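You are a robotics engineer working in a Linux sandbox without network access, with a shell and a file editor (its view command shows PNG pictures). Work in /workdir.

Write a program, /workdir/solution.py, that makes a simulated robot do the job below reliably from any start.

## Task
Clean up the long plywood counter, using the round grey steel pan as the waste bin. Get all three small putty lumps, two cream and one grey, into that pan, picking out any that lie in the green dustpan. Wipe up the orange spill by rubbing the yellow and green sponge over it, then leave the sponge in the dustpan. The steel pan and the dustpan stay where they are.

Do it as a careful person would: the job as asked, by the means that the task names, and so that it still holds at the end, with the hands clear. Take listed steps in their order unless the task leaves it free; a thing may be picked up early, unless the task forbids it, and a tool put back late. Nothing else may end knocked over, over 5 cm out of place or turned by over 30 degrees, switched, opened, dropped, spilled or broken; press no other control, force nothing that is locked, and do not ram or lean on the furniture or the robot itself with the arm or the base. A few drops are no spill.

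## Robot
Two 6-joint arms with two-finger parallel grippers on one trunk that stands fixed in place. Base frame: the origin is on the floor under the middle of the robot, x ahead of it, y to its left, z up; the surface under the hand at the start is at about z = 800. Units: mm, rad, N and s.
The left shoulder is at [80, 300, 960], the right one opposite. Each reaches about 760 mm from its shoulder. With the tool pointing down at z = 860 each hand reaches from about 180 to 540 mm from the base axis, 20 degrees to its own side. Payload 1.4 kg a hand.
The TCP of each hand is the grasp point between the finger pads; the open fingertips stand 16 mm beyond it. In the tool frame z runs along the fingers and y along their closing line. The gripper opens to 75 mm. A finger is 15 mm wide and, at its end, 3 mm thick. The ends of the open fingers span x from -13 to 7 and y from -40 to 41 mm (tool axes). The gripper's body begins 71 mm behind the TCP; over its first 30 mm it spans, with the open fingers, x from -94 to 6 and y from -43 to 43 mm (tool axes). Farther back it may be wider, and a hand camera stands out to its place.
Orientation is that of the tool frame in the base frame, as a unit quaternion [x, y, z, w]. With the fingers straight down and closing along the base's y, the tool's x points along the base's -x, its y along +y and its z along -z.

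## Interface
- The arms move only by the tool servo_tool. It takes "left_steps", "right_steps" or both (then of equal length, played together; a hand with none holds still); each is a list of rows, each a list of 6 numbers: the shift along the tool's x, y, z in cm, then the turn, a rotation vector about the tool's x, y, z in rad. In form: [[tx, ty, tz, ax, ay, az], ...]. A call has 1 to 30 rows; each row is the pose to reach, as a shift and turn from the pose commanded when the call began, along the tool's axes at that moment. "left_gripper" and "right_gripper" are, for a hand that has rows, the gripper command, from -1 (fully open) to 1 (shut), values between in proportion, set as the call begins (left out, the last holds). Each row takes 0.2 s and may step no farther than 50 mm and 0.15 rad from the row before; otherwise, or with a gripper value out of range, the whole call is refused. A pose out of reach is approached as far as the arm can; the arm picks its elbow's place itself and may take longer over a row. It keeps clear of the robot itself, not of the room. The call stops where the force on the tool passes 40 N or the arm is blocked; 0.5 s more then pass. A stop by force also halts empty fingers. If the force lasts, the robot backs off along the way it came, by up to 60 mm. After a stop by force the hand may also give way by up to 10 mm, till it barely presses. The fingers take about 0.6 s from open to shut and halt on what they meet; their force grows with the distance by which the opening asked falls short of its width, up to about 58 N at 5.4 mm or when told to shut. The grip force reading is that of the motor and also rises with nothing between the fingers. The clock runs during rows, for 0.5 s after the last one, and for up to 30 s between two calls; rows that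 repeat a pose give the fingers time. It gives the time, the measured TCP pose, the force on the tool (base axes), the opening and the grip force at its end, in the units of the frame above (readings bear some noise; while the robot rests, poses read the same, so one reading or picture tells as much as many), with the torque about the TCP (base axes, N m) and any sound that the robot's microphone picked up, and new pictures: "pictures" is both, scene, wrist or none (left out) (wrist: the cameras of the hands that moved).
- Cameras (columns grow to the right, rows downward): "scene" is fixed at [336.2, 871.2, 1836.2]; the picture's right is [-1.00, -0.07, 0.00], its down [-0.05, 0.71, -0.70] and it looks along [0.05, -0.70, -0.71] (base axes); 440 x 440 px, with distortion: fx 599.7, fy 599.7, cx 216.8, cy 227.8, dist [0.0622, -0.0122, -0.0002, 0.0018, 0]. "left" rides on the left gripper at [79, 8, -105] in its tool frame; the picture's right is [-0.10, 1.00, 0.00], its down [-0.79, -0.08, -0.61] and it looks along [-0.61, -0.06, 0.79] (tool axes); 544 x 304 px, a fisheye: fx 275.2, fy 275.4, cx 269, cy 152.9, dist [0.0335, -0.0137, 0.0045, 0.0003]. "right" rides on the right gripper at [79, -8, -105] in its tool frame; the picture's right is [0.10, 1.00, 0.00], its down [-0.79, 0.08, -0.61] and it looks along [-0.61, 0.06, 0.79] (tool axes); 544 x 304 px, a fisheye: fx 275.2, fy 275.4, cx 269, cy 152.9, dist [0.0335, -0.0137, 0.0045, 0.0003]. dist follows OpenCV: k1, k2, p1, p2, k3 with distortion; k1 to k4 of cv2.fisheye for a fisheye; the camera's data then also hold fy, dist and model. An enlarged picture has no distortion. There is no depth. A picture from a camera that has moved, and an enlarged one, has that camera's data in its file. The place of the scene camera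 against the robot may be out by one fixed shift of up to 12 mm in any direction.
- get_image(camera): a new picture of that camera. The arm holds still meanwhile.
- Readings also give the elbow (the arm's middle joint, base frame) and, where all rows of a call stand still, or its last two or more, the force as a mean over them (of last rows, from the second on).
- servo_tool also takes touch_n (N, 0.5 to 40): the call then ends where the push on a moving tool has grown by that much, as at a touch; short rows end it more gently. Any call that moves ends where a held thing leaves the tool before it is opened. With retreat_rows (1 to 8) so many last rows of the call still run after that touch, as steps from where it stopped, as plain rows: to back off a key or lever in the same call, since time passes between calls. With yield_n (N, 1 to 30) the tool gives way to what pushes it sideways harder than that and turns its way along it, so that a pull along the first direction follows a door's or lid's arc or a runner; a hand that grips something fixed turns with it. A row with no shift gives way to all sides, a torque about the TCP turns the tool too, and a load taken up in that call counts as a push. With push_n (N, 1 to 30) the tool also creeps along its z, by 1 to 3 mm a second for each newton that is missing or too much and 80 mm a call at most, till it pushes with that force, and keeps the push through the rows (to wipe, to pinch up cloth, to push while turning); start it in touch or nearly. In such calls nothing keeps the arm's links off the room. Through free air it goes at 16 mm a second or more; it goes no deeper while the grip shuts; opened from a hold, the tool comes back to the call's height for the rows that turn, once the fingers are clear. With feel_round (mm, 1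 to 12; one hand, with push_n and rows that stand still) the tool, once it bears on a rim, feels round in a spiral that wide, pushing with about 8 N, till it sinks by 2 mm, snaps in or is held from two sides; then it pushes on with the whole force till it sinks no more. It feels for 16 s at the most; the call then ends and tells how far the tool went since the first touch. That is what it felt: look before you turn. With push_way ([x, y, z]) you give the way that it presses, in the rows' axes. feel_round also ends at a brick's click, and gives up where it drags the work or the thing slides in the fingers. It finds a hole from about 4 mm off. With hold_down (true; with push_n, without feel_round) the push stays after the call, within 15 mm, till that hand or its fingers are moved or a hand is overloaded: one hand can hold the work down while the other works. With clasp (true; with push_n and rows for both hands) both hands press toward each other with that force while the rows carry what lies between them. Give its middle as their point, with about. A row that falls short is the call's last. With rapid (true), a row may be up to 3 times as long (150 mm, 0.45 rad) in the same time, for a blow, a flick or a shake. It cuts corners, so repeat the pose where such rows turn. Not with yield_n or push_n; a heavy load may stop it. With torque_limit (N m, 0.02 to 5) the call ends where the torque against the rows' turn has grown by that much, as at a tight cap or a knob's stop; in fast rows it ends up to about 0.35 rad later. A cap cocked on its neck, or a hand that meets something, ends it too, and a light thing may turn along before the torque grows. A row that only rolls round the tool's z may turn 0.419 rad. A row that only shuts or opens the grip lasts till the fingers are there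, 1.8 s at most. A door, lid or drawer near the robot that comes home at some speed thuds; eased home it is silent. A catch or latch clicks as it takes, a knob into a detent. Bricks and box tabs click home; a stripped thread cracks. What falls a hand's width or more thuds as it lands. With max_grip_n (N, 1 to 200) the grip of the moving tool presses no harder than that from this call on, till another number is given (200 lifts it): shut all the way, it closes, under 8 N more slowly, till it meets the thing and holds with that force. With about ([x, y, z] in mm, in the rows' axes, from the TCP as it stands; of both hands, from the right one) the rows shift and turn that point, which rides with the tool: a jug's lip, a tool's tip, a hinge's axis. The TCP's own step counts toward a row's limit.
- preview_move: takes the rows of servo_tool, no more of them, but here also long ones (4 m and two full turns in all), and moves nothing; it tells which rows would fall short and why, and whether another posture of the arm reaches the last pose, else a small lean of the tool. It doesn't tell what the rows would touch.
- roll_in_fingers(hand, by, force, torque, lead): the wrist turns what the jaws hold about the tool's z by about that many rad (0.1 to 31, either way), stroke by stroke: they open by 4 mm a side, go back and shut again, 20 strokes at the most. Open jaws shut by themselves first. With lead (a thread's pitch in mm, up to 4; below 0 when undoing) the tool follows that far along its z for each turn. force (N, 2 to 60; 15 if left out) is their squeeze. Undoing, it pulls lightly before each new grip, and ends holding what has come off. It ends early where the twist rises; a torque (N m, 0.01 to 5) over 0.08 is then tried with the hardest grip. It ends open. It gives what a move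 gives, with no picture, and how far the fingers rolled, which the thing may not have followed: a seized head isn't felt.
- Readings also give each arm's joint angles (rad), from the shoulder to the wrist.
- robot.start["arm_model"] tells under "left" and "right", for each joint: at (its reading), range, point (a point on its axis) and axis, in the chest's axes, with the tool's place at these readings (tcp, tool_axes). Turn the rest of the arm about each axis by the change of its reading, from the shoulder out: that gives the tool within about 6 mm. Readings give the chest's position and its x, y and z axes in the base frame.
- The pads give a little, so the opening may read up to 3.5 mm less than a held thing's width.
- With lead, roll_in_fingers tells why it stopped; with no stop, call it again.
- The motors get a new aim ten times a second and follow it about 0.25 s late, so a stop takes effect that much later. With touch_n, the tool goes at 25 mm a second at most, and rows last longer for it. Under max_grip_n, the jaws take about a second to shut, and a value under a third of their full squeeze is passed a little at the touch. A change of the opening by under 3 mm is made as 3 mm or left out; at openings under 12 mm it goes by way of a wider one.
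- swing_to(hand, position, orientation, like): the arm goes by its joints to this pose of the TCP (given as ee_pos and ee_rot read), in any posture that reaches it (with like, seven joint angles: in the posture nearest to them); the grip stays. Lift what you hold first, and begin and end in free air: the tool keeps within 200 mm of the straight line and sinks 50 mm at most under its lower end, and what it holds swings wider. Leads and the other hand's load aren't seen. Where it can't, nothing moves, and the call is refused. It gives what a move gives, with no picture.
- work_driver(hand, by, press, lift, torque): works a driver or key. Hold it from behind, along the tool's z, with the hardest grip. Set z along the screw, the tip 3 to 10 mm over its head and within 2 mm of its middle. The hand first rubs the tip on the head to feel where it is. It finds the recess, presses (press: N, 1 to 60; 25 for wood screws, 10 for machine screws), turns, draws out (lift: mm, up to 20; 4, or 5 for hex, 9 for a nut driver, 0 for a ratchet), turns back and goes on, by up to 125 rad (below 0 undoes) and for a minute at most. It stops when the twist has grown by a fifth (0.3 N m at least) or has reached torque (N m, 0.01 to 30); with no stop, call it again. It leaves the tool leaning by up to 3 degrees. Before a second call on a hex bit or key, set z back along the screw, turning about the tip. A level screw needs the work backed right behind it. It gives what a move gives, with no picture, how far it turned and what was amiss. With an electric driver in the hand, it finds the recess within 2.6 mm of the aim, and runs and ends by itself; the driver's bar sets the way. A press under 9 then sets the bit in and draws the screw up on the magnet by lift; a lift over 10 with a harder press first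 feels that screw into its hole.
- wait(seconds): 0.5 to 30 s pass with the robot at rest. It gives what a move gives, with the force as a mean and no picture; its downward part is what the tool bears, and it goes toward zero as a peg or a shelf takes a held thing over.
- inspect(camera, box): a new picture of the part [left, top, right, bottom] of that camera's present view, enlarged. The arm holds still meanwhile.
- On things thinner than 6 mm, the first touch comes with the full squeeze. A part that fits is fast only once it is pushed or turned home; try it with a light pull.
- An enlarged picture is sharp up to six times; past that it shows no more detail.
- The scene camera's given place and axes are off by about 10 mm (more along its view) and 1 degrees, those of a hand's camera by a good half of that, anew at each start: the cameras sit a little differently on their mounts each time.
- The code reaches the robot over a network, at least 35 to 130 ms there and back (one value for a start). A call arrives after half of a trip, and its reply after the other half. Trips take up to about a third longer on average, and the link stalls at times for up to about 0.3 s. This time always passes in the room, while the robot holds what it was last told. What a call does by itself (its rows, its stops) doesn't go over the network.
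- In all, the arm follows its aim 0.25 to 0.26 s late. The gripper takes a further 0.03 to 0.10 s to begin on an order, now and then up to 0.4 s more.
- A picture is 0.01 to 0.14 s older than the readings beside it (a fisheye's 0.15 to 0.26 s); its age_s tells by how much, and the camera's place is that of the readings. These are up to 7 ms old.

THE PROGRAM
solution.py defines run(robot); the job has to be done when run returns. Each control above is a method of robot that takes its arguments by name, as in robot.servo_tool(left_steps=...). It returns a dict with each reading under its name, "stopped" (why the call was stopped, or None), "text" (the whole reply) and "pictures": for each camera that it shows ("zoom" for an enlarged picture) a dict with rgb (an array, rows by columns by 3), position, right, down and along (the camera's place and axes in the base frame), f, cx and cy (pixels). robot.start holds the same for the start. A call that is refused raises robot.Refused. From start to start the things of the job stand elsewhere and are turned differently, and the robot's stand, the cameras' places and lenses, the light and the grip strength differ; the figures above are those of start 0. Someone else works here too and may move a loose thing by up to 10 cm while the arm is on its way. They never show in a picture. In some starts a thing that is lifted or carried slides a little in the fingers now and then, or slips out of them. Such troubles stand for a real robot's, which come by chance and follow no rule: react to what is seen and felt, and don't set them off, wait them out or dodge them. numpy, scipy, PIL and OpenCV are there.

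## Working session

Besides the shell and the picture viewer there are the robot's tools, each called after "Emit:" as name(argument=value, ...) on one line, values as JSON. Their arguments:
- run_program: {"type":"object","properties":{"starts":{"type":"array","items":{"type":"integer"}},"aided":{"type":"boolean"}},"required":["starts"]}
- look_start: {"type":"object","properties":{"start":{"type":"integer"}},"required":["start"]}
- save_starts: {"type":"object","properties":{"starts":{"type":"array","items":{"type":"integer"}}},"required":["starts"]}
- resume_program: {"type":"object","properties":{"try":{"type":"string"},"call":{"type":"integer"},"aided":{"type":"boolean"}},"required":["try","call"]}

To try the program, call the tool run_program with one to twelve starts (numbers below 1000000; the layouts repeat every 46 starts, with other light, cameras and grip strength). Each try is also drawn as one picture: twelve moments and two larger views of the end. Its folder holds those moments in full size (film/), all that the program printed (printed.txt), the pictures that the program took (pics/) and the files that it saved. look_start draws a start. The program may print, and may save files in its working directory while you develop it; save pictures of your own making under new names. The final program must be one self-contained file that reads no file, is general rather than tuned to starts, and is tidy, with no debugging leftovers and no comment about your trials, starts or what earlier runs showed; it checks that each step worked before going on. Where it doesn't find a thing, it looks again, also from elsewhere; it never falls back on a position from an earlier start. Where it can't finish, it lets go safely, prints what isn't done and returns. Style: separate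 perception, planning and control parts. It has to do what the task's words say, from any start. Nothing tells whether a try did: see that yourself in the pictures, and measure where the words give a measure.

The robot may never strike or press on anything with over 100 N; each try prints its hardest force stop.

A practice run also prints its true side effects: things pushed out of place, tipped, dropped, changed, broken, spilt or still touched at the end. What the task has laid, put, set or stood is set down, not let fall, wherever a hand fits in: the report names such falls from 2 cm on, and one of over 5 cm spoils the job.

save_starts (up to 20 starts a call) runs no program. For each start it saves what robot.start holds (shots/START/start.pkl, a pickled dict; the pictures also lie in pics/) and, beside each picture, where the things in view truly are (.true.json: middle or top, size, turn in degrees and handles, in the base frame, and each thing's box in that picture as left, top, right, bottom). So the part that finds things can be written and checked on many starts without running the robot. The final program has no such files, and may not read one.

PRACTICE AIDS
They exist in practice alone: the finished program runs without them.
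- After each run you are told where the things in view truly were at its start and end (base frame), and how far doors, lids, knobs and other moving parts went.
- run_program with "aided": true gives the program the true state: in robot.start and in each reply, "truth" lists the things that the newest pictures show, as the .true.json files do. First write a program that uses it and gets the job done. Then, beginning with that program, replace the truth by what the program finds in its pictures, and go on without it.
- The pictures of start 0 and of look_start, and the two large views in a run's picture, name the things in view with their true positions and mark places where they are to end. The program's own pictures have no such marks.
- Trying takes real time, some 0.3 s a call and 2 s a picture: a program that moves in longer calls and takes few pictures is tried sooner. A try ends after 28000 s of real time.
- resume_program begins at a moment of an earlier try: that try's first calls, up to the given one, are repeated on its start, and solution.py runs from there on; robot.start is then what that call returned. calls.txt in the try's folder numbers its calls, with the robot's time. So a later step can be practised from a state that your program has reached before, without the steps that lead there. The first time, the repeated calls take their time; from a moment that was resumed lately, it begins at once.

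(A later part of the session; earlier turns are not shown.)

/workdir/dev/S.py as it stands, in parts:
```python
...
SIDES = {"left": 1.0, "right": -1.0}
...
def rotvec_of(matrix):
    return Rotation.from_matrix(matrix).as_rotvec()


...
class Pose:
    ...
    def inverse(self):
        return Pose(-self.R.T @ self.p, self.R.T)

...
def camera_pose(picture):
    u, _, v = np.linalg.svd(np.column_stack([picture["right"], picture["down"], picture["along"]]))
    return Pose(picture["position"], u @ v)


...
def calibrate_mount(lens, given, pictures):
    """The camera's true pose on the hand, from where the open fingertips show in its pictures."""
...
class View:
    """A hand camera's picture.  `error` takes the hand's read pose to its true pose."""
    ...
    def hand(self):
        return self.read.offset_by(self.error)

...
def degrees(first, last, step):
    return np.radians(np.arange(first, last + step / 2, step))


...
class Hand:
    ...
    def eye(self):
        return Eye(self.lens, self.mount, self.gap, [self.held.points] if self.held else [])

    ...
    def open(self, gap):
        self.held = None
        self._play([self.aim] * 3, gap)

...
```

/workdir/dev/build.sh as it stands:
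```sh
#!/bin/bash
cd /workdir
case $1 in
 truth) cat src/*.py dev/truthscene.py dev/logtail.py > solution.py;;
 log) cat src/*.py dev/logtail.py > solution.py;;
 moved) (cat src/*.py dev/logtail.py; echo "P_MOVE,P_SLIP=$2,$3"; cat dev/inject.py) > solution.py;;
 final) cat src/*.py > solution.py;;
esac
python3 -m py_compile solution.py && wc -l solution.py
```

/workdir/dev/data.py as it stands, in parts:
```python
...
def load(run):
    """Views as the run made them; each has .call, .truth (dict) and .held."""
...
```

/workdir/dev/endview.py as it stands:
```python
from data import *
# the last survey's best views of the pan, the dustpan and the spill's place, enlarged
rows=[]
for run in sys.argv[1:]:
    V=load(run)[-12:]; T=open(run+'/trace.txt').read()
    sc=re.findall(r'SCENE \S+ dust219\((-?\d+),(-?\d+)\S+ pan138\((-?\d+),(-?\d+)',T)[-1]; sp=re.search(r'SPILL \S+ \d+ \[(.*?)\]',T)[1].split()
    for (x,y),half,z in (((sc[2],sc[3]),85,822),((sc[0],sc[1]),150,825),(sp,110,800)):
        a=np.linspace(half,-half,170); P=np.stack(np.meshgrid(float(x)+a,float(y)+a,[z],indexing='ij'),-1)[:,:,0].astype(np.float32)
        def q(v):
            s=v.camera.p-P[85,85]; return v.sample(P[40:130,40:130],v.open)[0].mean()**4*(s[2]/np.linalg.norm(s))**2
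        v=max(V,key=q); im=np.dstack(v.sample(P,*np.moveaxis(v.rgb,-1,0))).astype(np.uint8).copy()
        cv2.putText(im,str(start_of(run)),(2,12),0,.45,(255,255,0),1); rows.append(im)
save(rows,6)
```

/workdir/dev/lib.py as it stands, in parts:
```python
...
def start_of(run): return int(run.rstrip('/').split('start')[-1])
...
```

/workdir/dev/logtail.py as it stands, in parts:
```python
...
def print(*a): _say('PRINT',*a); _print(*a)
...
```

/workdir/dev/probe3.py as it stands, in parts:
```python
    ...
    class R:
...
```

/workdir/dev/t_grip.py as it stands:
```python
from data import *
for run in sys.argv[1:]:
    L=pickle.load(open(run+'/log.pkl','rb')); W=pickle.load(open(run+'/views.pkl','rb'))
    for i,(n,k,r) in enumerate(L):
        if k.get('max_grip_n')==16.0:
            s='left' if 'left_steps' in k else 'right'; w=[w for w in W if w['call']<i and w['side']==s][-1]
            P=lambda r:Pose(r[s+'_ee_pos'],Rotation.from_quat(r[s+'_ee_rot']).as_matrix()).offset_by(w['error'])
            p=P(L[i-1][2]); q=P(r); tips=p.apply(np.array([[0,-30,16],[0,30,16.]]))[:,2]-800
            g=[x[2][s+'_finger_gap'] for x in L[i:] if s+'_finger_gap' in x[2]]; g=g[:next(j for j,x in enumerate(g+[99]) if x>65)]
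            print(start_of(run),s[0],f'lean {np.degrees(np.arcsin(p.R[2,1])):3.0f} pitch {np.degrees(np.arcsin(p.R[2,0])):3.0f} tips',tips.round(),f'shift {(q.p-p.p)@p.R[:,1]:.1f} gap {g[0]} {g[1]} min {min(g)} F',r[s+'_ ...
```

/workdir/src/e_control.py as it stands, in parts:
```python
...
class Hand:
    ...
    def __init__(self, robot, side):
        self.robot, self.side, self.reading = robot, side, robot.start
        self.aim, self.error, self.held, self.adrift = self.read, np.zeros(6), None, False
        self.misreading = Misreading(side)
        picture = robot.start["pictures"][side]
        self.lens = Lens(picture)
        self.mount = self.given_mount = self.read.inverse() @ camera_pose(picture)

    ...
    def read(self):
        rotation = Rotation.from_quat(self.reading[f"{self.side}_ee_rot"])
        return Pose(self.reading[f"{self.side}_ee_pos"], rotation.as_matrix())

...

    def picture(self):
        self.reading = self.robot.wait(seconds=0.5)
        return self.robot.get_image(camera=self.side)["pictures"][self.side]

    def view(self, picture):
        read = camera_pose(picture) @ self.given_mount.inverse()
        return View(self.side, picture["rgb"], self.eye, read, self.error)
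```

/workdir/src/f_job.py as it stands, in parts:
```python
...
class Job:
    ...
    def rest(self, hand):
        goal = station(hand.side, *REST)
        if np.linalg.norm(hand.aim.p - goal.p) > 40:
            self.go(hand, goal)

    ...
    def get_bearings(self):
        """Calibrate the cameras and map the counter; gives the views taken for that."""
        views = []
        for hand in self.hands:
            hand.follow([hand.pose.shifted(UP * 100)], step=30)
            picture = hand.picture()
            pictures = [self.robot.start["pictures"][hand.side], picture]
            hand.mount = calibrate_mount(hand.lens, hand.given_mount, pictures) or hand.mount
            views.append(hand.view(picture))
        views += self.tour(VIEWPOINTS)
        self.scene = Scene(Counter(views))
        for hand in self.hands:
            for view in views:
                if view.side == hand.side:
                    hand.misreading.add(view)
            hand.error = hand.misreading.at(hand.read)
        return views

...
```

```bash
cd /workdir; cat src/d_plan.py; cat dev/logtail.py; cat dev/again.py
```

```text
# =====================================================================================
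# Planning: grasps, places to let go, wiping strokes and the ways between them
# =====================================================================================

EASY_ROOM = np.array([0.3, 0.3, 0.68, 0.25, 0.3, 0.3])
HOVER = 50.0
TIP_HEIGHT = {"sponge": 8.0, "cream lump": 1.5, "grey lump": 0.5}


def degrees(first, last, step):
    return np.radians(np.arange(first, last + step / 2, step))


def cheapest(options, further_cost):
    """The (cost, choice) that is least once its further cost is added; that is only worked out where it can matter."""
    best = (np.inf, None)
    for cost, choice in sorted(options, key=lambda option: option[0]):
        if cost >= best[0]:
            break
        total = cost + further_cost(choice)
        if total < best[0]:
            best = (total, choice)
    return best


class Obstacles:
    def __init__(self, clouds):
        self.tree = cKDTree(np.vstack([np.zeros((1, 3))] + list(clouds)))

    def clearance(self, points, enough=40.0):
        return min(enough, self.tree.query(points, distance_upper_bound=enough)[0].min())


@dataclass
class Grasp:
    pose: Pose
    opening: float
    held: Thing


@dataclass
class Release:
    pose: Pose
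    opening: float
    way_out: np.ndarray

    def raised(self, share):
        return self.pose.shifted(self.way_out * share)


class Planner:
    """Plans for one hand among the things as they now lie; `moving` is the thing that the hand deals with."""

    def __init__(self, side, error, scene, moving=None):
        self.side, self.error, self.scene = side, error, scene
        others = [thing for thing in scene.things if thing is not moving] if scene else []
        self.fixed = Obstacles([scene.clutter if scene else NOTHING] + [thing.points for thing in others if "lump" not in thing.kind])
        self.lumps = Obstacles([thing.points for thing in others if "lump" in thing.kind])

    def strain(self, *poses):
        """Nothing where the arm moves calmly, more toward its limits, infinite beyond them."""
        worst = 0.0
        for pose in poses:
            joints = joints_for(self.side, pose.offset_by(-self.error))
            room = np.minimum(joints - JOINT_LOW, JOINT_HIGH - joints) / EASY_ROOM
            if room.min() < 0.36:
                return np.inf
            worst = max(worst, 8 * (np.maximum(0, 1 - room) ** 2).sum())
        return worst

    def crowding(self, poses, near):
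        """The cost of coming close to things; `near` are the fingers and what they hold, in tool axes."""
        close, bulk = (np.vstack([pose.apply(points) for pose in poses]) for points in (near, HAND_BULK))
        bulk_room = min(self.fixed.clearance(bulk), self.lumps.clearance(bulk), 1.5 * (bulk[:, 2].min() - TABLE_Z))
        close_room = self.fixed.clearance(close)
        if bulk_room < 7 or close_room < 4:
            return np.inf
        return (14 * max(0, 1 - bulk_room / 26) ** 2 + 16 * max(0, 1 - close_room / 18) ** 2
                + 6 * (1 - self.lumps.clearance(close, 12.0) / 12) ** 2)

    def azimuth(self, point):
        return np.arctan2(*(point - arm_base(self.side))[1::-1])

    # ---- taking hold

    def _grasp(self, thing, twist, pitch, lean):
        """The cost and the grasp with the closing line so far twisted from the thing's short axis."""
        R = attitude(thing.yaw + twist, pitch, lean)
        width = np.hypot(*(thing.size[:2] * [np.sin(twist), np.cos(twist)]))
        tips = box_corners((-6, 7), (-width / 2 - 3, width / 2 + 3), [16]) @ R.T
        position = thing.middle - R @ [0, 0, 8]
        position[2] = thing.pose.p[2] + TIP_HEIGHT[thing.kind] - tips[:, 2].min()
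        pose = Pose(position, R)
        upper_tip = tips[:, 2].reshape(2, 2).min(0).max() - tips[:, 2].min()
        cost = (6 * np.sin(2 * twist) ** 2 + 0.4 * (width / thing.size[1] - 1) * width / 10 + 1.5 * pitch ** 2
                + 4 * lean ** 2 + 10 * (upper_tip / thing.size[2]) ** 2)
        return cost, Grasp(pose, min(MAX_GAP, width + 34), thing.at(pose.inverse() @ thing.pose))

    def _best_grasp(self, thing, angles):
        def further(grasp):
            poses = [grasp.pose.shifted(UP * rise) for rise in (0, HOVER / 2, HOVER)]
            cost = self.strain(poses[0], poses[-1])
            return cost if cost == np.inf else cost + self.crowding(poses, np.vstack(finger_solids(round(grasp.opening))))

        return cheapest([self._grasp(thing, *choice) for choice in angles], further)

    def lump_grasp(self, lump):
        twists = [t for t in degrees(0, 345, 15) if abs(np.sin(t)) < 0.6 or (abs(np.cos(t)) < 0.3 and lump.size[0] < 56)]
        return self._best_grasp(lump, product(twists, degrees(-30, 50, 10), degrees(-24, 24, 6)))

    def binning_cost(self, lump):
        """A lump that this hand can take but not bin can still be laid where the other hand reaches it."""
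        cost, grasp = self.lump_grasp(lump)
        return cost + min(60.0, self.pan_release(grasp.held, lump.size[1])[0]) if grasp else cost

    def sponge_grasp(self, sponge, to_wipe):
        """A grasp that also serves to wipe, if that is still to do, and to lay the sponge in the dustpan."""
        def further(grasp):
            return self.dustpan_release(grasp.held)[0] + (self.strokes(grasp.held)[0] if to_wipe else 0)

        def option(pitch, lean):
            cost, grasp = self._best_grasp(sponge, product((0, np.pi), [pitch], [lean]))
            return cost + (lean / 0.1) ** 4, grasp

        return cheapest(starmap(option, product(degrees(-20, 40, 5), degrees(-12, 12, 4))), further)

    # ---- letting go

    def _release(self, held, rotation, spot, height, opening, wall):
        """The hand so turned, with the held thing's middle over the spot and its lowest point at that height."""
        position = spot - rotation @ held.middle
        position[2] = height - (held.points @ rotation[2]).min()
        way_out = (UP - 0.55 * rotation[:, 2] * [1, 1, 0]) * (TABLE_Z + wall + 22 - height)
        return Release(Pose(position, rotation), opening, way_out)

    def _release_cost(self, held, release):
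        poses = [release.raised(share) for share in (0, 0.35, 0.7, 1)]
        cost = self.strain(poses[0], poses[-1])
        if cost == np.inf:
            return cost
        return cost + self.crowding(poses, np.vstack(finger_solids(round(release.opening)) + [held.points]))

    def pan_release(self, held, width):
        """Choices are the tool's outward tilt, its slew and roll, the spot in the pan and the height over its floor."""
        pan = self.scene.pan
        frame = lying(*pan.pose.p[:2], self.azimuth(pan.pose.p))

        def release(tilt, slew, roll, x, y, fall):
            rotation = frame.R @ attitude(slew, tilt) @ turn(UP * roll)
            return self._release(held, rotation, frame.apply(np.array([x, y, 0])), PAN_FLOOR + fall, width + 14, pan.size[2])

        def plain(tilt, slew, roll, x, y, fall):
            allowed = 0 <= fall <= 30 and np.hypot(x, y) < 40
            return 1.5 * tilt ** 2 + slew ** 2 + 0.1 * roll ** 2 + (fall / 12) ** 2 + (fall / 16) ** 4 if allowed else np.inf

        def further(choice):
            return self._release_cost(held, release(*choice))

        angles = product(degrees(0, 65, 5), degrees(-18, 18, 18), degrees(-70, 70, 35))
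        seeds = [(*angle, x, y, fall) for angle in angles if self.strain(release(*angle, -20, 0, 0).pose) < 6
                 for (x, y, _), fall in product([np.zeros(3), *ring(24, 0, 6)], (4, 14, 24))]
        cost, seed = cheapest([(plain(*seed), seed) for seed in seeds], further)
        if seed is None:
            return cost, None
        cost, choice = descend(lambda choice: plain(*choice) + further(choice), seed, (0.05, 0.15, 0.3, 8, 8, 4), 2)
        return cost, release(*choice)

    def _flat_release(self, held, spots, opening, wall):
        """The thing flat on one of the (cost, spot)s, or with its near end a little raised where the hand needs the room."""
        options = []
        for yaw, tilt, (cost, spot) in product(degrees(0, 345, 15), degrees(0, 20, 5), spots):
            flat = turn(UP * yaw) @ held.pose.R.T
            rotation = flat @ turn([0, tilt * np.sign(flat[2, 0]), 0])
            options.append((20 * tilt ** 2 + cost, self._release(held, rotation, spot, spot[2], opening, wall)))
        return cheapest(options, lambda release: self._release_cost(held, release))

    def dustpan_release(self, held):
        dustpan = self.scene.dustpan
        spots = [((ahead / 30) ** 2, dustpan.pose.apply(np.array([ahead, 0, DUSTPAN_FLOOR - TABLE_Z]))) for ahead in (0, 15, 30)]
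        return self._flat_release(held, spots, MAX_GAP, dustpan.size[2])

    def counter_release(self, held, width):
        """A bare place on the counter, as near as may be to where both hands reach."""
        scene, spots = self.scene, MAP[::10, ::10].reshape(-1, 3).astype(float)
        taken = np.vstack([scene.clutter, scene.spill] + [thing.pose.apply(part) for thing in scene.things for part in thing.solids + [thing.shell]])
        room = cKDTree(taken[:, :2]).query(spots[:, :2])[0]
        spots = spots[scene.counter.holds(spots, 60) & (room > held.size[0] / 2 + 40)]
        costs = np.linalg.norm(spots - [450, 0, TABLE_Z], axis=1) / 100
        return self._flat_release(held, [(costs[i], spots[i]) for i in np.argsort(costs)[:40:4]], width + 30, 40)

    # ---- wiping

    def strokes(self, held):
        """The cost and the hand's poses at the ends of lanes that take the whole sponge across the spill."""
        spill = self.scene.spill

        def lanes(yaw, overrun):
            frame = lying(*spill.mean(0)[:2], yaw)
            local = frame.inverse().apply(spill)
            low, high = local.min(0), local.max(0)
            middle, half = (low + high) / 2, (high - low) / 2
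            aside = max(half[0] + overrun - held.size[0] / 2, 5)
            reach = max(half[1] + overrun - held.size[1] / 4, 30)
            return [[frame @ Pose(middle + [x, y, 0], np.eye(3)) @ held.pose.inverse() for y in (-reach, reach)]
                    for x in np.linspace(-aside, aside, 2 + int(aside / 20))]

        def further(ends):
            poses = [pose for a, b in ends for pose in (a, a.shifted((b.p - a.p) / 2), b)]
            cost = self.strain(*poses, poses[1].shifted(UP * HOVER))
            return cost if cost == np.inf else cost + self.crowding(poses, np.vstack(finger_solids(40) + [held.points]))

        return cheapest([((20 - overrun) / 6, lanes(yaw, overrun))
                         for yaw, overrun in product(degrees(0, 350, 10), (20, 12, 5))], further)

    # ---- getting there

    def lookouts(self, near, points, eye, body):
        """Poses round `near`, well apart and the best first, from which the eye shows the points past the fingers."""
        ahead = heading(np.arctan2(*(near.R[:, 2] - near.R[:, 0])[1::-1]))
        upright = np.cross(near.R[:, 2], -UP)
        options = []
        for back, aside, rise, share in product(range(-50, 151, 50), (-160, -110, 0, 110, 160), (0, 40), (0, 0.5, 1)):
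            shift = np.cross(UP, ahead) * aside - ahead * back + UP * rise
            pose = Pose(near.p + shift, turn(upright * share) @ near.R)
            sight = (pose @ eye.mount).p - points.mean(0)
            cost = (10 * (1 - eye.shows(pose, points)) + 8 * max(0, 0.7 - sight[2] / np.linalg.norm(sight))
                    + np.linalg.norm(shift) / 150 + rise / 80 + self.strain(pose))
            if cost < np.inf and self.scene.counter.holds(pose.p, 40) and self._room(pose.apply(body)) > 20:
                options.append((cost, pose))
        poses = []
        for _, pose in sorted(options, key=lambda option: option[0]):
            if all(np.linalg.norm(pose.p - other.p) > 90 for other in poses):
                poses.append(pose)
        return poses or [near]

    def route(self, start, goal, goal_error, body):
        """Aims along the joints' straight way, the arm raised where the body (in tool axes) would come near something."""
        goal = goal.offset_by(-goal_error)
        way = np.linspace(joints_for(self.side, start), joints_for(self.side, goal), 25)

        def raised(joints, lift):
            return pose_for(self.side, joints - [0, lift, 0, 0, 0, 0])

        def least_lift(joints, error):
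            return next((lift for lift in np.arange(0, 0.4, 0.015)
                         if self._room(raised(joints, lift).offset_by(error).apply(body)) >= 21), 0.4)

        lifts = np.array(list(map(least_lift, way, np.linspace(self.error, goal_error, len(way)))))
        along = np.linspace(0, abs(way[-1] - way[0]).max(), len(way))
        lifts = (lifts - np.maximum(0, abs(along - along[:, None]) - 0.06)).max(1)
        return list(map(raised, way, lifts)) + [goal]

    def _room(self, points):
        return min(self.fixed.clearance(points, 25.0), self.lumps.clearance(points, 25.0), points[:, 2].min() - TABLE_Z)


def effort(start, goal, step):
    """How many rows the way takes at `step` mm, or a fitting turn, a row."""
    way = start.error_to(goal)
    return max(np.linalg.norm(way[:3]) / step, np.linalg.norm(way[3:]) / (step * 0.003))

import pickle as _pickle, sys as _sys, time as _time
np.set_printoptions(precision=1,suppress=True,linewidth=200)
_TXT=[]; _VIEWS=[]; _R=[]
def _say(*a): _TXT.append(' '.join(map(str,a)))
class _Logged:
    def __init__(s,r):
        s.r=r; s.start=r.start; s.Refused=r.Refused; s.log=[('start',{},r.start)]; _R.append(s)
    def __getattr__(s,name):
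        f=getattr(s.r,name)
        def g(**k):
            r=_instead(s,name,k) if '_instead' in globals() else None
            r=r or f(**k); s.log.append((name,k,r))
            if r.get('stopped'): _say('STOP',len(s.log)-1,r['stopped'])
            if 'out of reach' in r.get('text',''): _say('SHORT',len(s.log)-1)
            if 'sound' in r.get('text','') : _say('SOUND',[l for l in r['text'].split('\n') if 'sound' in l])
            return r
        return g
def _wrap(cls,name,after):
    f=getattr(cls,name)
    def g(s,*a,**k):
        n=len(_R[0].log); r=None
        try: r=f(s,*a,**k); return r
        finally: after(s,a,r,len(_R[0].log)-n)
    setattr(cls,name,g)
def _th(t): return t and f"{t.kind[:4]}{t.size[0]:.0f}({t.pose.p[0]:.0f},{t.pose.p[1]:.0f},{np.degrees(t.yaw):.0f})"
def _st(h): return f"#{len(h.robot.log)-1} t{h.reading['t']:.0f} {h.side[0]} {h.pose.p} lag {h.aim.p-h.read.p} gap {h.gap}"
_wrap(Hand,'settle',lambda h,a,r,n:_say('  settle',n,_st(h),'miss',h.pose.error_to(a[0])[:3]))
_wrap(Hand,'lower',lambda h,a,r,n:_say('  lower',n,_st(h),'miss',h.pose.error_to(a[0])[:3]))
_wrap(Hand,'follow',lambda h,a,r,n:_say('follow',_st(h),'miss',h.pose.error_to(a[0][-1])[:3]))
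_wrap(Hand,'travel',lambda h,a,r,n:_say('travel',_st(h),'err',h.error[:3],np.degrees(h.error[3:])))
_wrap(Hand,'squeeze',lambda h,a,r,n:_say('SQUEEZE',_st(h),h.reading[h.side+'_gripper_force']))
_wrap(Hand,'open',lambda h,a,r,n:_say('OPEN',_st(h)))
_wrap(Hand,'view',lambda h,a,r,n:_VIEWS.append((len(h.robot.log)-1,r,h.gap,h.held and (h.held.kind,h.held.points))))
_wrap(Counter,'locate',lambda c,a,r,n:_say(f'  look #{len(_R[0].log)-1} {r:.2f}',a[0].error[:3],np.degrees(a[0].error[3:])))
_wrap(Finder,'search',lambda f,a,r,n:_say(f'  SEARCH {len(f.views)}',*[f'{c:.2f} {_th(t)}' for c,t in (r or [])[:4]]))
_wrap(Scene,'update',lambda s,a,r,n:_say(f'SCENE #{len(_R[0].log)-1}',*map(_th,[s.dustpan,s.pan,s.sponge]+s.lumps),'binned',len(s.binned),'spill',len(s.spill),'clutter',len(s.clutter),s.unseen()))
_wrap(Scene,'update_spill',lambda s,a,r,n:_say(f'SPILL #{len(_R[0].log)-1}',len(s.spill),s.spill.mean(0)[:2] if len(s.spill) else ''))
_wrap(Scene,'find_again',lambda s,a,r,n:_say(f'AGAIN #{len(_R[0].log)-1}',_th(a[0]),'->',_th(r),r and f'{s._finder([a[1]],a[0],[s.pan,s.sponge]+s.lumps,LOOKS_IN_SHADE).contrast(r):.2f}'))
_print=print
def print(*a): _say('PRINT',*a); _print(*a)
_DONE=[]
def _flush(s,a,r,n):
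    if not s.unseen(): _DONE[:]=_slim(); _VIEWS.clear()
_wrap(Scene,'update',_flush)
def _slim(): return _DONE+[dict(call=n,side=v.side,read=(v.read.p,v.read.R),mount=(v.mount.p,v.mount.R),error=v.error,gap=g,held=held) for n,v,g,held in _VIEWS if v]
_run=run
def run(robot):
    r=_Logged(robot)
    try: _run(r)
    except Exception as e:
        import traceback; _say(traceback.format_exc()); print('CRASH',repr(e))
    finally:
        _pickle.dump(r.log,open('log.pkl','wb')); _pickle.dump(_slim(),open('views.pkl','wb')); _say('MEM',__import__('resource').getrusage(0).ru_maxrss//1024,_time.process_time()); open('trace.txt','w').write('\n'.join(_TXT)+'\n')
import re,sys,numpy as np
for run in sys.argv[1:]:
    out=[]
    for l in open(run+'/trace.txt'):
        m=re.match(r'AGAIN #(\d+) ([a-z]+)\d+\((\S+)\) -> (\S+) (\S+)',l)
        if m:
            if m[4]=='None': out.append(f'#{m[1]} {m[2]} LOST'); continue
            a=np.array(eval(m[3])); b=np.array(eval(m[4][m[4].index('('):])); d=np.hypot(*(a-b)[:2])
            if d>8 or float(m[5])<.4: out.append(f'#{m[1]} {m[2]} {d:.0f}mm c{m[5]}')
        m=re.match(r'  look #(\d+) (\S+)',l)
        if m and float(m[2])<.55: out.append(f'#{m[1]} match{m[2]}')
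        if l.startswith(('STOP','SHORT','SOUND','INJECT')): out.append(l.strip()[:70])
        m=re.match(r'SPILL #(\d+) (\d+)',l)
        if m and 0<int(m[2])<250: out.append(f'rest{m[2]}')
        m=re.match(r'  lower \d+ #(\d+).*miss \[(.*)\]',l)
        if m and abs(float(m[2].split()[-1]))>8: out.append(f'#{m[1]} high{-float(m[2].split()[-1]):.0f}')
    print(run.split('/')[-1],'; '.join(out))
```

```bash
cd /workdir; dev/build.sh log; cd dev; cat t_mnt.py; ls ../runs | tail -14
```

```text
1694 solution.py
from data import *
for run in sys.argv[1:]:
    L=pickle.load(open(run+'/log.pkl','rb')); o=''
    for s in SIDES:
        M=[]; last=None
        for n,k,r in L:
            if s+'_ee_pos' in r: last=r
            if s in r.get('pictures',{}):
                rd=Pose(last[s+'_ee_pos'],Rotation.from_quat(last[s+'_ee_rot']).as_matrix()); M.append(rd.inverse()@camera_pose(r['pictures'][s]))
        E=np.array([M[0].error_to(m) for m in M[1:]]); E[:,3:]=np.degrees(E[:,3:])
        o+=f' {s[0]} start {M[0].p} later {np.median(E,0)} max dev {abs(E-np.median(E,0)).max(0)[:3]}'
    print(start_of(run),o)
print([k for k in L[[n for n,k,r in L].index('get_image')][2]])
031_start353
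031_start355
031_start357
031_start359
032_start355
033_start324
033_start354
033_start355
033_start362
033_start366
033_start367
033_start376
034_start355
035_start355
```

```bash
cd /workdir/dev; cat > t_drift.py <<'EOF'
from data import *
D=[];A=[]
for run in sys.argv[1:]:
    L=pickle.load(open(run+'/log.pkl','rb'))
    st=L[0][2]
    rd=lambda r,s:Pose(r[s+'_ee_pos'],Rotation.from_quat(r[s+'_ee_rot']).as_matrix())
    G={s:rd(st,s).inverse()@camera_pose(st['pictures'][s]) for s in SIDES}
    o=[]
    for i,(n,k,r) in enumerate(L):
        if n=='get_image':
            s=k['camera']; w=L[i-1][2]
            j=i-2
            while j>0 and s+'_ee_pos' not in L[j][2]: j-=1
            pic=camera_pose(r['pictures'][s])@G[s].inverse()
            d=np.linalg.norm(pic.p-rd(w,s).p); a=np.linalg.norm(rd(w,s).p-rd(L[j][2],s).p)
            D.append(d);A.append(a)
            if d>1: o.append(f'#{i}{s[0]} {a:.1f}>{d:.1f} dt{w["t"]-L[j][2]["t"]:.1f}')
    print(start_of(run),len(L),o)
D=np.array(D);A=np.array(A)
print(len(D),[(t,(D>t).mean().round(3)) for t in (.3,.5,.7,1,2)],[(t,(A>t).mean().round(3)) for t in (.3,.5,.7,1,2,4)])
print(L[[n for n,k,r in L].index('get_image')][2].keys(), L[[n for n,k,r in L].index('get_image')][2]['text'])
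EOF
python3 t_drift.py ../runs/033_*
```

```text
324 290 ['#15l 0.1>1.1 dt1.1', '#34r 0.1>1.9 dt1.1', '#40r 1.0>1.2 dt1.1', '#112r 0.4>2.4 dt1.2', '#116r 1.9>2.0 dt1.1', '#124r 0.1>1.5 dt1.1', '#127r 0.2>1.2 dt1.1', '#147l 0.1>1.2 dt1.1', '#166r 0.0>2.0 dt1.1', '#172r 0.1>1.6 dt1.2', '#195r 0.2>1.8 dt1.1', '#208r 0.0>1.8 dt1.2', '#211r 0.1>1.8 dt1.1', '#217r 0.3>2.4 dt1.1', '#233r 0.1>2.4 dt1.1', '#249r 0.1>2.5 dt1.3', '#260l 0.1>1.1 dt1.1', '#279r 0.1>1.9 dt1.1', '#285r 0.0>1.4 dt1.1']
354 292 ['#34r 0.1>1.7 dt1.1', '#40r 0.1>1.3 dt1.1', '#84l 0.0>1.1 dt1.0', '#95l 0.3>1.1 dt1.0', '#98l 0.3>1.2 dt1.1', '#112r 0.1>2.2 dt1.1', '#115r 0.9>2.2 dt1.0', '#124r 0.4>1.5 dt1.1', '#127r 0.2>1.6 dt1.0', '#165r 0.1>1.5 dt1.1', '#171r 0.2>1.3 dt1.1', '#182r 0.4>1.1 dt1.0', '#195r 0.3>1.2 dt1.0', '#208r 0.1>1.1 dt1.1', '#211r 0.6>1.1 dt1.1', '#214r 0.5>1.6 dt1.0', '#217r 0.2>1.4 dt1.0', '#235r 0.0>1.6 dt1.0', '#251r 0.1>1.7 dt1.1', '#281r 0.1>1.4 dt1.1', '#287r 0.1>1.4 dt1.0']
355 322 ['#15l 0.1>1.5 dt1.1', '#34r 0.1>1.5 dt1.1', '#40r 0.0>2.0 dt1.1', '#81l 0.1>1.6 dt1.1', '#85l 0.2>1.8 dt1.1', '#98l 0.1>1.1 dt1.1', '#118r 0.1>2.1 dt1.1', '#122r 0.1>2.7 dt1.1', '#130r 0.1>1.1 dt1.1', '#133r 0.1>1.3 dt1.1', '#153l 0.0>1.4 dt1.1', '#172r 0.2>2.0 dt1.1', '#178r 0.0>1.9 dt1.0', '#186r 0.1>3.2 dt1.1', '#192r 0.1>3.5 dt1.1', '#206r 0.2>2.0 dt1.1', '#219r 0.2>2.1 dt1.1', '#222r 0.1>2.0 dt1.1', '#244r 0.0>1.5 dt1.0', '#259r 0.0>1.6 dt1.1', '#281r 0.1>1.2 dt1.1', '#292l 0.1>1.6 dt1.0', '#311r 0.3>2.1 dt1.1', '#317r 0.1>1.6 dt1.1']
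362 290 ['#15l 0.1>1.4 dt1.1', '#21l 0.1>1.4 dt1.1', '#34r 0.1>2.1 dt1.2', '#40r 0.1>1.4 dt1.1', '#81l 0.2>1.2 dt1.1', '#86l 0.3>1.1 dt1.1', '#97l 0.1>1.0 dt1.1', '#111r 0.5>2.7 dt1.1', '#114r 0.1>2.2 dt1.1', '#123r 0.0>1.1 dt1.1', '#126r 0.2>1.1 dt1.1', '#150l 0.0>1.1 dt1.1', '#156l 0.1>1.4 dt1.1', '#169r 0.3>1.8 dt1.1', '#175r 0.0>1.6 dt1.1', '#182r 0.0>1.3 dt1.1', '#186r 0.1>1.4 dt1.1', '#208r 0.1>1.0 dt1.1', '#211r 0.1>1.3 dt1.1', '#214r 0.1>2.4 dt1.1', '#217r 1.0>1.8 dt1.1', '#233r 0.1>1.5 dt1.1', '#249r 0.1>1.9 dt1.1', '#260l 0.1>1.4 dt1.1', '#266l 0.0>1.7 dt1.1', '#279r 0.1>2.3 dt1.1', '#285r 0.1>1.4 dt1.1']
366 297 ['#15l 0.1>1.4 dt1.1', '#21l 0.1>1.1 dt1.1', '#34r 0.1>1.4 dt1.1', '#37r 0.1>1.2 dt1.1', '#40r 0.2>2.1 dt1.1', '#63l 0.1>1.2 dt1.1', '#66l 0.7>1.2 dt1.1', '#83l 0.3>1.4 dt1.1', '#88l 0.0>1.7 dt1.1', '#97l 0.2>1.2 dt1.1', '#114r 0.0>2.9 dt1.1', '#117r 0.0>2.7 dt1.1', '#126r 0.1>1.5 dt1.1', '#129r 0.3>1.8 dt1.1', '#152l 0.1>1.1 dt1.1', '#158l 0.4>1.1 dt1.2', '#171r 0.0>2.0 dt1.1', '#177r 0.0>1.9 dt1.1', '#184r 0.2>1.1 dt1.1', '#188r 0.1>1.0 dt1.1', '#200r 0.1>1.4 dt1.0', '#213r 0.4>1.4 dt1.1', '#216r 0.3>1.2 dt1.1', '#219r 0.2>2.2 dt1.1', '#222r 0.1>2.4 dt1.1', '#239r 0.0>2.2 dt1.1', '#256r 0.0>2.6 dt1.1', '#267l 0.1>1.2 dt1.1', '#286r 0.1>1.9 dt1.1', '#292r 0.1>2.2 dt1.1']
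367 297 ['#3l 0.1>1.1 dt1.1', '#15l 0.1>1.3 dt1.1', '#34r 0.0>2.3 dt1.1', '#40r 0.1>1.6 dt1.1', '#82l 0.1>1.1 dt1.1', '#86l 0.1>1.3 dt1.1', '#119r 0.1>3.0 dt1.1', '#123r 0.1>2.8 dt1.1', '#131r 0.4>1.4 dt1.1', '#134r 0.1>1.3 dt1.0', '#155l 0.1>1.5 dt1.1', '#174r 1.1>2.0 dt1.1', '#177r 0.1>1.1 dt1.1', '#180r 0.0>1.5 dt1.1', '#187r 0.1>2.7 dt1.0', '#191r 1.1>2.8 dt1.1', '#203r 0.2>1.5 dt1.1', '#216r 0.2>1.8 dt1.1', '#219r 0.1>1.6 dt1.1', '#267l 0.1>1.3 dt1.1', '#286r 0.1>2.1 dt1.1', '#292r 0.1>1.5 dt1.1']
376 365 ['#21l 0.0>1.3 dt1.1', '#34r 0.1>1.7 dt1.1', '#40r 0.1>1.6 dt1.1', '#47r 0.2>1.7 dt1.1', '#52r 0.4>1.3 dt1.1', '#55r 0.1>1.4 dt1.1', '#60r 0.1>1.3 dt1.1', '#65r 0.1>1.7 dt1.0', '#91l 0.0>1.1 dt1.1', '#104r 0.1>1.9 dt1.1', '#110r 0.2>1.7 dt1.1', '#150l 0.1>1.5 dt1.1', '#154l 0.1>1.5 dt1.1', '#165l 1.9>2.1 dt1.1', '#183r 0.1>2.4 dt1.1', '#187r 0.1>2.1 dt1.2', '#239r 0.1>1.6 dt1.1', '#245r 0.1>1.7 dt1.1', '#253r 0.1>2.5 dt1.0', '#259r 0.4>2.8 dt1.1', '#272r 0.2>1.5 dt1.1', '#285r 0.2>1.7 dt1.1', '#288r 0.1>1.2 dt1.1', '#341l 0.1>1.4 dt1.1', '#354r 0.1>2.0 dt1.1', '#360r 0.1>1.3 dt1.1']
434 [(0.3, np.float64(0.878)), (0.5, np.float64(0.652)), (0.7, np.float64(0.509)), (1, np.float64(0.389)), (2, np.float64(0.092))] [(0.3, np.float64(0.182)), (0.5, np.float64(0.09)), (0.7, np.float64(0.058)), (1, np.float64(0.03)), (2, np.float64(0.0)), (4, np.float64(0.0))]
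dict_keys(['stopped', 'text', 'taken', 'pictures']) taken
```

```bash
cd /workdir/dev; cat > t_drift2.py <<'EOF'
from data import *
np.set_printoptions(precision=2,suppress=True,linewidth=200)
rd=lambda r,s:Pose(r[s+'_ee_pos'],Rotation.from_quat(r[s+'_ee_rot']).as_matrix())
for run in sys.argv[1:]:
    L=pickle.load(open(run+'/log.pkl','rb'))
    st=L[0][2]
    for s in SIDES:
        P=[(rd(st,s),camera_pose(st['pictures'][s]))]+[(rd(L[i-1][2],s),camera_pose(r['pictures'][s])) for i,(n,k,r) in enumerate(L) if n=='get_image' and k['camera']==s]
        y=np.concatenate([c.p-r.p for r,c in P])
        out=[]
        for name,f in (('tool',lambda r:r.R),('tool+base',lambda r:np.hstack([r.R,np.eye(3)])),('+scale',lambda r:np.hstack([r.R,np.eye(3),np.kron(np.eye(3),(r.p-[400,300*SIDES[s],886])/100)]))):
            A=np.vstack([f(r) for r,c in P]); x=np.linalg.lstsq(A,y,rcond=None)[0]; res=(y-A@x).reshape(-1,3)
            out.append(f'{name} rms {np.sqrt((res**2).sum(1).mean()):.2f} max {np.linalg.norm(res,axis=1).max():.2f} {x if name!="tool" else ""}')
        ang=np.degrees([rotvec_of((P[0][0].R.T@P[0][1].R).T@(r.R.T@c.R)) for r,c in P])
        print(start_of(run),s,len(P),'\n   '.join(['']+out),'\n   rot dev max',abs(ang).max(0))
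EOF
python3 t_drift2.py ../runs/033_start355 ../runs/033_start366 ../runs/033_start324
```

```text
355 left 28 
   tool rms 0.73 max 1.34 
   tool+base rms 0.26 max 0.49 [  79.27    7.82 -105.2     0.88   -0.71   -1.49]
   +scale rms 0.25 max 0.42 [  79.21    7.83 -105.28    0.84   -0.7    -1.54    0.03   -0.02   -0.03    0.09    0.02    0.02   -0.02   -0.02   -0.06] 
   rot dev max [0.16 0.08 0.09]
355 right 36 
   tool rms 1.37 max 2.78 
   tool+base rms 0.33 max 0.68 [  79.18   -7.79 -104.75    1.6     0.94   -0.18]
   +scale rms 0.32 max 0.62 [  79.18   -7.79 -104.83    1.54    0.88   -0.2    -0.01    0.03    0.07   -0.05    0.04    0.03   -0.02   -0.     -0.09] 
   rot dev max [0.11 0.26 0.13]
366 left 29 
   tool rms 0.84 max 2.06 
   tool+base rms 0.32 max 0.56 [  79.18    7.79 -104.68   -0.78    0.71   -0.97]
   +scale rms 0.29 max 0.47 [  79.19    7.75 -104.12   -0.82    0.66   -0.35   -0.04    0.06    0.06    0.09   -0.09    0.06   -0.08    0.04   -0.02] 
   rot dev max [0.15 0.19 0.16]
366 right 33 
   tool rms 1.35 max 2.53 
   tool+base rms 0.32 max 0.67 [  79.26   -7.69 -104.77   -1.65   -0.76   -0.19]
   +scale rms 0.29 max 0.49 [  79.25   -7.69 -104.65   -1.55   -0.79   -0.23   -0.04   -0.03   -0.13   -0.01   -0.03    0.09   -0.01    0.08    0.09] 
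   rot dev max [0.13 0.18 0.13]
324 left 28 
   tool rms 0.53 max 1.00 
   tool+base rms 0.28 max 0.51 [  79.21    7.86 -105.     -0.4    -0.77   -1.04]
   +scale rms 0.26 max 0.43 [  79.2     7.87 -105.25   -0.37   -0.73   -1.34    0.04   -0.     -0.01   -0.04    0.03   -0.05   -0.04   -0.07   -0.01] 
   rot dev max [0.14 0.14 0.14]
324 right 33 
   tool rms 0.97 max 1.75 
   tool+base rms 0.33 max 0.61 [  80.3    -7.93 -104.04    0.76   -1.14   -0.29]
   +scale rms 0.29 max 0.50 [  80.25   -7.92 -104.46    0.81   -1.23   -0.75    0.1    -0.04    0.02    0.01    0.1     0.      0.08    0.04   -0.  ] 
   rot dev max [0.19 0.16 0.13]
```

```bash
cd /workdir; python3 - <<'EOF'
import re
p='src/e_control.py'; s=open(p).read()
s=s.replace("self.mount = self.given_mount = self.read.inverse() @ camera_pose(picture)","self.mount = self.read.inverse() @ camera_pose(picture)")
s=s.replace("""        read = camera_pose(picture) @ self.given_mount.inverse()
        return View(self.side, picture["rgb"], self.eye, read, self.error)""","""        return View(self.side, picture["rgb"], self.eye, self.read, self.error)""")
s=s.replace("""    def picture(self):
        self.reading""","""    def picture(self):
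        \"\"\"A picture of the hand's camera, and a reading to go with it, once the arm is at rest.\"\"\"
        self.reading""")
open(p,'w').write(s)
p='src/f_job.py'; s=open(p).read()
s=s.replace("calibrate_mount(hand.lens, hand.given_mount, pictures)","calibrate_mount(hand.lens, hand.mount, pictures)")
open(p,'w').write(s)
EOF
grep -n given_mount src/*.py dev/logtail.py dev/inject.py; dev/build.sh log; tail -12 src/e_control.py
```

```text
1694 solution.py

    def open(self, gap):
        self.held = None
        self._play([self.aim] * 3, gap)

    def picture(self):
        """A picture of the hand's camera, and a reading to go with it, once the arm is at rest."""
        self.reading = self.robot.wait(seconds=0.5)
        return self.robot.get_image(camera=self.side)["pictures"][self.side]

    def view(self, picture):
        return View(self.side, picture["rgb"], self.eye, self.read, self.error)
```

Emit:
run_program(starts=[355,419,426,414,453,450,433], aided=false)

```text
start 355: the program ran to its end; ended at 579 s after 305 calls; force stops 0; side effects: none; picture: runs/036_start355/film.png
truly, at the start (base frame, mm): putty lump middle [450.0, -220.0, 818.0], turned -90.0 degrees; drip pan middle [530.0, 77.0, 825.0], turned 105.0 degrees; putty lump middle [412.0, 191.0, 810.0], turned 106.0 degrees; putty lump middle [295.0, 322.0, 807.0], turned 18.0 degrees; sponge middle [324.0, -7.0, 816.0]; dustpan middle [412.0, -220.0, 832.0], turned 0.0 degrees; disc sander middle [373.0, 586.0, 856.0], turned -58.0 degrees; masonry bit middle [670.0, 249.0, 805.0], turned -82.0 degrees
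truly, at the end (base frame, mm): putty lump middle [503.0, 64.0, 818.0], turned -116.0 degrees; drip pan middle [530.0, 77.0, 825.0], turned 105.0 degrees; putty lump middle [561.0, 69.0, 814.0], turned 172.0 degrees; putty lump middle [522.0, 120.0, 811.0], turned 33.0 degrees; sponge middle [447.0, -225.0, 820.0]; dustpan middle [412.0, -220.0, 832.0], turned 0.0 degrees; disc sander switch middle [376.0, 580.0, 871.0], slid to -0.0 (shut 0.0, open 12.0); disc sander middle [373.0, 586.0, 856.0], turned -58.0 degrees
truly, parts that move: disc sander switch slides from 0 (shut) to 12 (open) mm: -0 at the start, -0 to -0 on the way, -0 at the end
Done.

start 419: the program ran to its end; ended at 582 s after 289 calls; force stops 0; side effects: none; picture: runs/036_start419/film.png
truly, at the start (base frame, mm): putty lump middle [550.0, -220.0, 818.0], turned -90.0 degrees; drip pan middle [631.0, 45.0, 825.0], turned -19.0 degrees; putty lump middle [608.0, 277.0, 810.0], turned -139.0 degrees; putty lump middle [491.0, 385.0, 807.0], turned -123.0 degrees; sponge middle [406.0, 2.0, 816.0]; dustpan middle [512.0, -220.0, 832.0], turned 0.0 degrees; disc sander switch middle [476.0, 580.0, 871.0], slid to -0.0 (shut 0.0, open 12.0); disc sander middle [473.0, 586.0, 856.0], turned -58.0 degrees; masonry bit middle [770.0, 249.0, 805.0], turned -82.0 degrees
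truly, at the end (base frame, mm): putty lump middle [661.0, 54.0, 823.0], turned -19.0 degrees; drip pan middle [633.0, 46.0, 825.0], turned -20.0 degrees; putty lump middle [642.0, 34.0, 814.0], turned 160.0 degrees; putty lump middle [615.0, 20.0, 811.0], turned 131.0 degrees; sponge middle [569.0, -216.0, 820.0]; dustpan middle [512.0, -220.0, 832.0], turned 0.0 degrees; disc sander switch middle [476.0, 580.0, 871.0], slid to -0.0 (shut 0.0, open 12.0); disc sander middle [473.0, 586.0, 856.0], turned -58.0 degrees
truly, parts that move: disc sander switch slides from 0 (shut) to 12 (open) mm: -0 at the start, -0 to -0 on the way, -0 at the end
Done.

start 426: the program ran to its end; ended at 612 s after 312 calls; force stops 0; side effects: none; picture: runs/036_start426/film.png
truly, at the start (base frame, mm): putty lump middle [550.0, -270.0, 818.0], turned -90.0 degrees; drip pan middle [628.0, 8.0, 825.0], turned -114.0 degrees; putty lump middle [547.0, 177.0, 810.0], turned 80.0 degrees; putty lump middle [499.0, 333.0, 807.0], turned 79.0 degrees; sponge middle [396.0, -78.0, 816.0]; dustpan middle [512.0, -270.0, 832.0], turned 0.0 degrees; disc sander switch middle [476.0, 530.0, 871.0], slid to -0.0 (shut 0.0, open 12.0); disc sander middle [473.0, 536.0, 856.0], turned -58.0 degrees; masonry bit middle [770.0, 199.0, 805.0], turned -82.0 degrees
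truly, at the end (base frame, mm): putty lump middle [643.0, 24.0, 818.0], turned 31.0 degrees; drip pan middle [628.0, 8.0, 825.0], turned -114.0 degrees; putty lump middle [653.0, -12.0, 814.0], turned -33.0 degrees; putty lump middle [617.0, -1.0, 811.0], turned -44.0 degrees; sponge middle [562.0, -276.0, 820.0]; dustpan middle [514.0, -270.0, 832.0], turned 0.0 degrees; disc sander switch middle [476.0, 530.0, 871.0], slid to -0.0 (shut 0.0, open 12.0); disc sander middle [473.0, 536.0, 856.0], turned -58.0 degrees; socket box plug middle [230.0, -717.0, 1220.0], turned -180.0 degrees
truly, parts that move: disc sander switch slides from 0 (shut) to 12 (open) mm: -0 at the start, -0 to -0 on the way, -0 at the end
Done.

start 414: the program ran to its end; ended at 636 s after 323 calls; force stops 0; side effects: putty lump was let fall 3 cm into its place; picture: runs/036_start414/film.png
truly, at the start (base frame, mm): putty lump middle [550.0, -270.0, 818.0], turned -90.0 degrees; drip pan middle [617.0, 20.0, 825.0], turned 158.0 degrees; putty lump middle [484.0, 295.0, 810.0], turned 60.0 degrees; putty lump middle [394.0, 182.0, 807.0], turned -145.0 degrees; sponge middle [397.0, -42.0, 816.0]; dustpan middle [512.0, -270.0, 832.0], turned 0.0 degrees; disc sander switch middle [476.0, 530.0, 871.0], slid to -0.0 (shut 0.0, open 12.0); disc sander middle [473.0, 536.0, 856.0], turned -58.0 degrees; masonry bit middle [770.0, 199.0, 805.0], turned -82.0 degrees
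truly, at the end (base frame, mm): putty lump middle [623.0, 38.0, 818.0], turned -34.0 degrees; drip pan middle [617.0, 20.0, 825.0], turned 158.0 degrees; putty lump middle [589.0, 15.0, 814.0], turned -16.0 degrees; putty lump middle [658.0, 3.0, 811.0], turned -95.0 degrees; sponge middle [567.0, -269.0, 820.0]; dustpan middle [513.0, -270.0, 832.0], turned 0.0 degrees; disc sander switch middle [476.0, 530.0, 871.0], slid to -0.0 (shut 0.0, open 12.0); disc sander middle [473.0, 536.0, 856.0], turned -58.0 degrees
truly, parts that move: disc sander switch slides from 0 (shut) to 12 (open) mm: -0 at the start, -0 to -0 on the way, -0 at the end
Done.

start 453: the program ran to its end; ended at 585 s after 296 calls; force stops 0; side effects: none; picture: runs/036_start453/film.png
truly, at the start (base frame, mm): putty lump middle [550.0, -270.0, 818.0], turned -90.0 degrees; drip pan middle [645.0, 25.0, 825.0], turned -130.0 degrees; putty lump middle [549.0, 301.0, 810.0], turned -122.0 degrees; putty lump middle [394.0, 202.0, 807.0], turned -112.0 degrees; sponge middle [473.0, -49.0, 816.0]; dustpan middle [512.0, -270.0, 832.0], turned 0.0 degrees; disc sander switch middle [476.0, 530.0, 871.0], slid to -0.0 (shut 0.0, open 12.0); disc sander middle [473.0, 536.0, 856.0], turned -58.0 degrees; masonry bit middle [770.0, 199.0, 805.0], turned -82.0 degrees
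truly, at the end (base frame, mm): putty lump middle [662.0, 44.0, 823.0], turned 47.0 degrees; drip pan middle [645.0, 25.0, 825.0], turned -130.0 degrees; putty lump middle [671.0, 6.0, 814.0], turned -177.0 degrees; putty lump middle [634.0, 13.0, 811.0], turned -72.0 degrees; sponge middle [564.0, -262.0, 820.0]; dustpan middle [512.0, -270.0, 832.0], turned 0.0 degrees; disc sander switch middle [476.0, 530.0, 871.0], slid to -0.0 (shut 0.0, open 12.0); disc sander middle [473.0, 536.0, 856.0], turned -58.0 degrees; socket box plug middle [230.0, -717.0, 1220.0], turned -180.0 degrees
truly, parts that move: disc sander switch slides from 0 (shut) to 12 (open) mm: -0 at the start, -0 to -0 on the way, -0 at the end
Done.

start 450: the program ran to its end; ended at 581 s after 295 calls; force stops 0; side effects: none; picture: runs/036_start450/film.png
truly, at the start (base frame, mm): putty lump middle [550.0, -270.0, 818.0], turned -90.0 degrees; drip pan middle [690.0, -4.0, 825.0], turned 1.0 degrees; putty lump middle [562.0, 295.0, 810.0], turned 80.0 degrees; putty lump middle [445.0, 164.0, 807.0], turned -1.0 degrees; sponge middle [471.0, -78.0, 816.0]; dustpan middle [512.0, -270.0, 832.0], turned 0.0 degrees; disc sander switch middle [476.0, 530.0, 871.0], slid to -0.0 (shut 0.0, open 12.0); disc sander middle [473.0, 536.0, 856.0], turned -58.0 degrees; masonry bit middle [770.0, 199.0, 805.0], turned -82.0 degrees
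truly, at the end (base frame, mm): putty lump middle [663.0, -7.0, 826.0], turned 162.0 degrees; drip pan middle [690.0, -4.0, 825.0], turned 1.0 degrees; putty lump middle [694.0, -18.0, 814.0], turned -162.0 degrees; putty lump middle [701.0, 15.0, 811.0], turned -34.0 degrees; sponge middle [548.0, -270.0, 820.0]; dustpan middle [512.0, -270.0, 832.0], turned 0.0 degrees; disc sander switch middle [476.0, 530.0, 871.0], slid to -0.0 (shut 0.0, open 12.0); disc sander middle [473.0, 536.0, 856.0], turned -58.0 degrees; socket box plug middle [230.0, -717.0, 1220.0], turned -180.0 degrees
truly, parts that move: disc sander switch slides from 0 (shut) to 12 (open) mm: -0 at the start, -0 to -0 on the way, -0 at the end
Done.

start 433: the program ran to its end; ended at 549 s after 283 calls; force stops 0; side effects: none; picture: runs/036_start433/film.png
truly, at the start (base frame, mm): putty lump middle [450.0, -220.0, 818.0], turned -90.0 degrees; drip pan middle [530.0, 135.0, 825.0], turned -149.0 degrees; putty lump middle [335.0, 223.0, 810.0], turned 91.0 degrees; putty lump middle [423.0, 367.0, 807.0], turned -106.0 degrees; sponge middle [370.0, -49.0, 816.0]; dustpan middle [412.0, -220.0, 832.0], turned 0.0 degrees; disc sander switch middle [376.0, 580.0, 871.0], slid to -0.0 (shut 0.0, open 12.0); disc sander middle [373.0, 586.0, 856.0], turned -58.0 degrees; masonry bit middle [670.0, 249.0, 805.0], turned -82.0 degrees
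truly, at the end (base frame, mm): putty lump middle [523.0, 141.0, 822.0], turned -106.0 degrees; drip pan middle [530.0, 135.0, 825.0], turned -149.0 degrees; putty lump middle [559.0, 122.0, 814.0], turned 149.0 degrees; sponge middle [465.0, -221.0, 820.0]; dustpan middle [412.0, -220.0, 832.0], turned 0.0 degrees; disc sander switch middle [376.0, 580.0, 871.0], slid to -0.0 (shut 0.0, open 12.0); disc sander middle [373.0, 586.0, 856.0], turned -58.0 degrees; socket box plug middle [130.0, -667.0, 1220.0], turned -180.0 degrees
truly, parts that move: disc sander switch slides from 0 (shut) to 12 (open) mm: -0 at the start, -0 to -0 on the way, -0 at the end
Done.
```

```bash
cd /workdir/dev; python3 again.py ../runs/036_*; python3 endview.py ../runs/036_*; python3 t_grip.py ../runs/036_* | tail -30
```

```text
036_start355 
036_start414 rest13; #225 match0.28; rest10; #268 match0.50
036_start419 #100 high9
036_start426 #101 match0.32; #107 high11; #118 crea 0mm c0.37; rest18
036_start433 #81 crea 0mm c0.34
036_start450 #73 high-11
036_start453 #47 grey 0mm c0.33; #99 match0.50
355 r lean   4 pitch -20 tips [ 9. 13.] shift 0.3 gap 36.3 33.9 min 33.9 F 10.0
414 r lean   4 pitch -25 tips [11. 15.] shift 0.1 gap 34.2 32.8 min 32.8 F 10.0
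419 r lean   4 pitch -30 tips [11. 15.] shift -0.5 gap 34.3 27.5 min 26.9 F 9.4
426 r lean  -4 pitch -25 tips [15. 11.] shift -1.2 gap 34.8 33.2 min 33.2 F 9.7
433 r lean  -4 pitch -25 tips [15. 11.] shift -0.7 gap 35.0 32.5 min 32.5 F 10.0
450 r lean  -0 pitch -20 tips [9. 9.] shift 0.1 gap 38.0 35.4 min 34.2 F 9.8
453 r lean   4 pitch -25 tips [ 8. 12.] shift -1.4 gap 35.2 33.8 min 33.8 F 10.7
```

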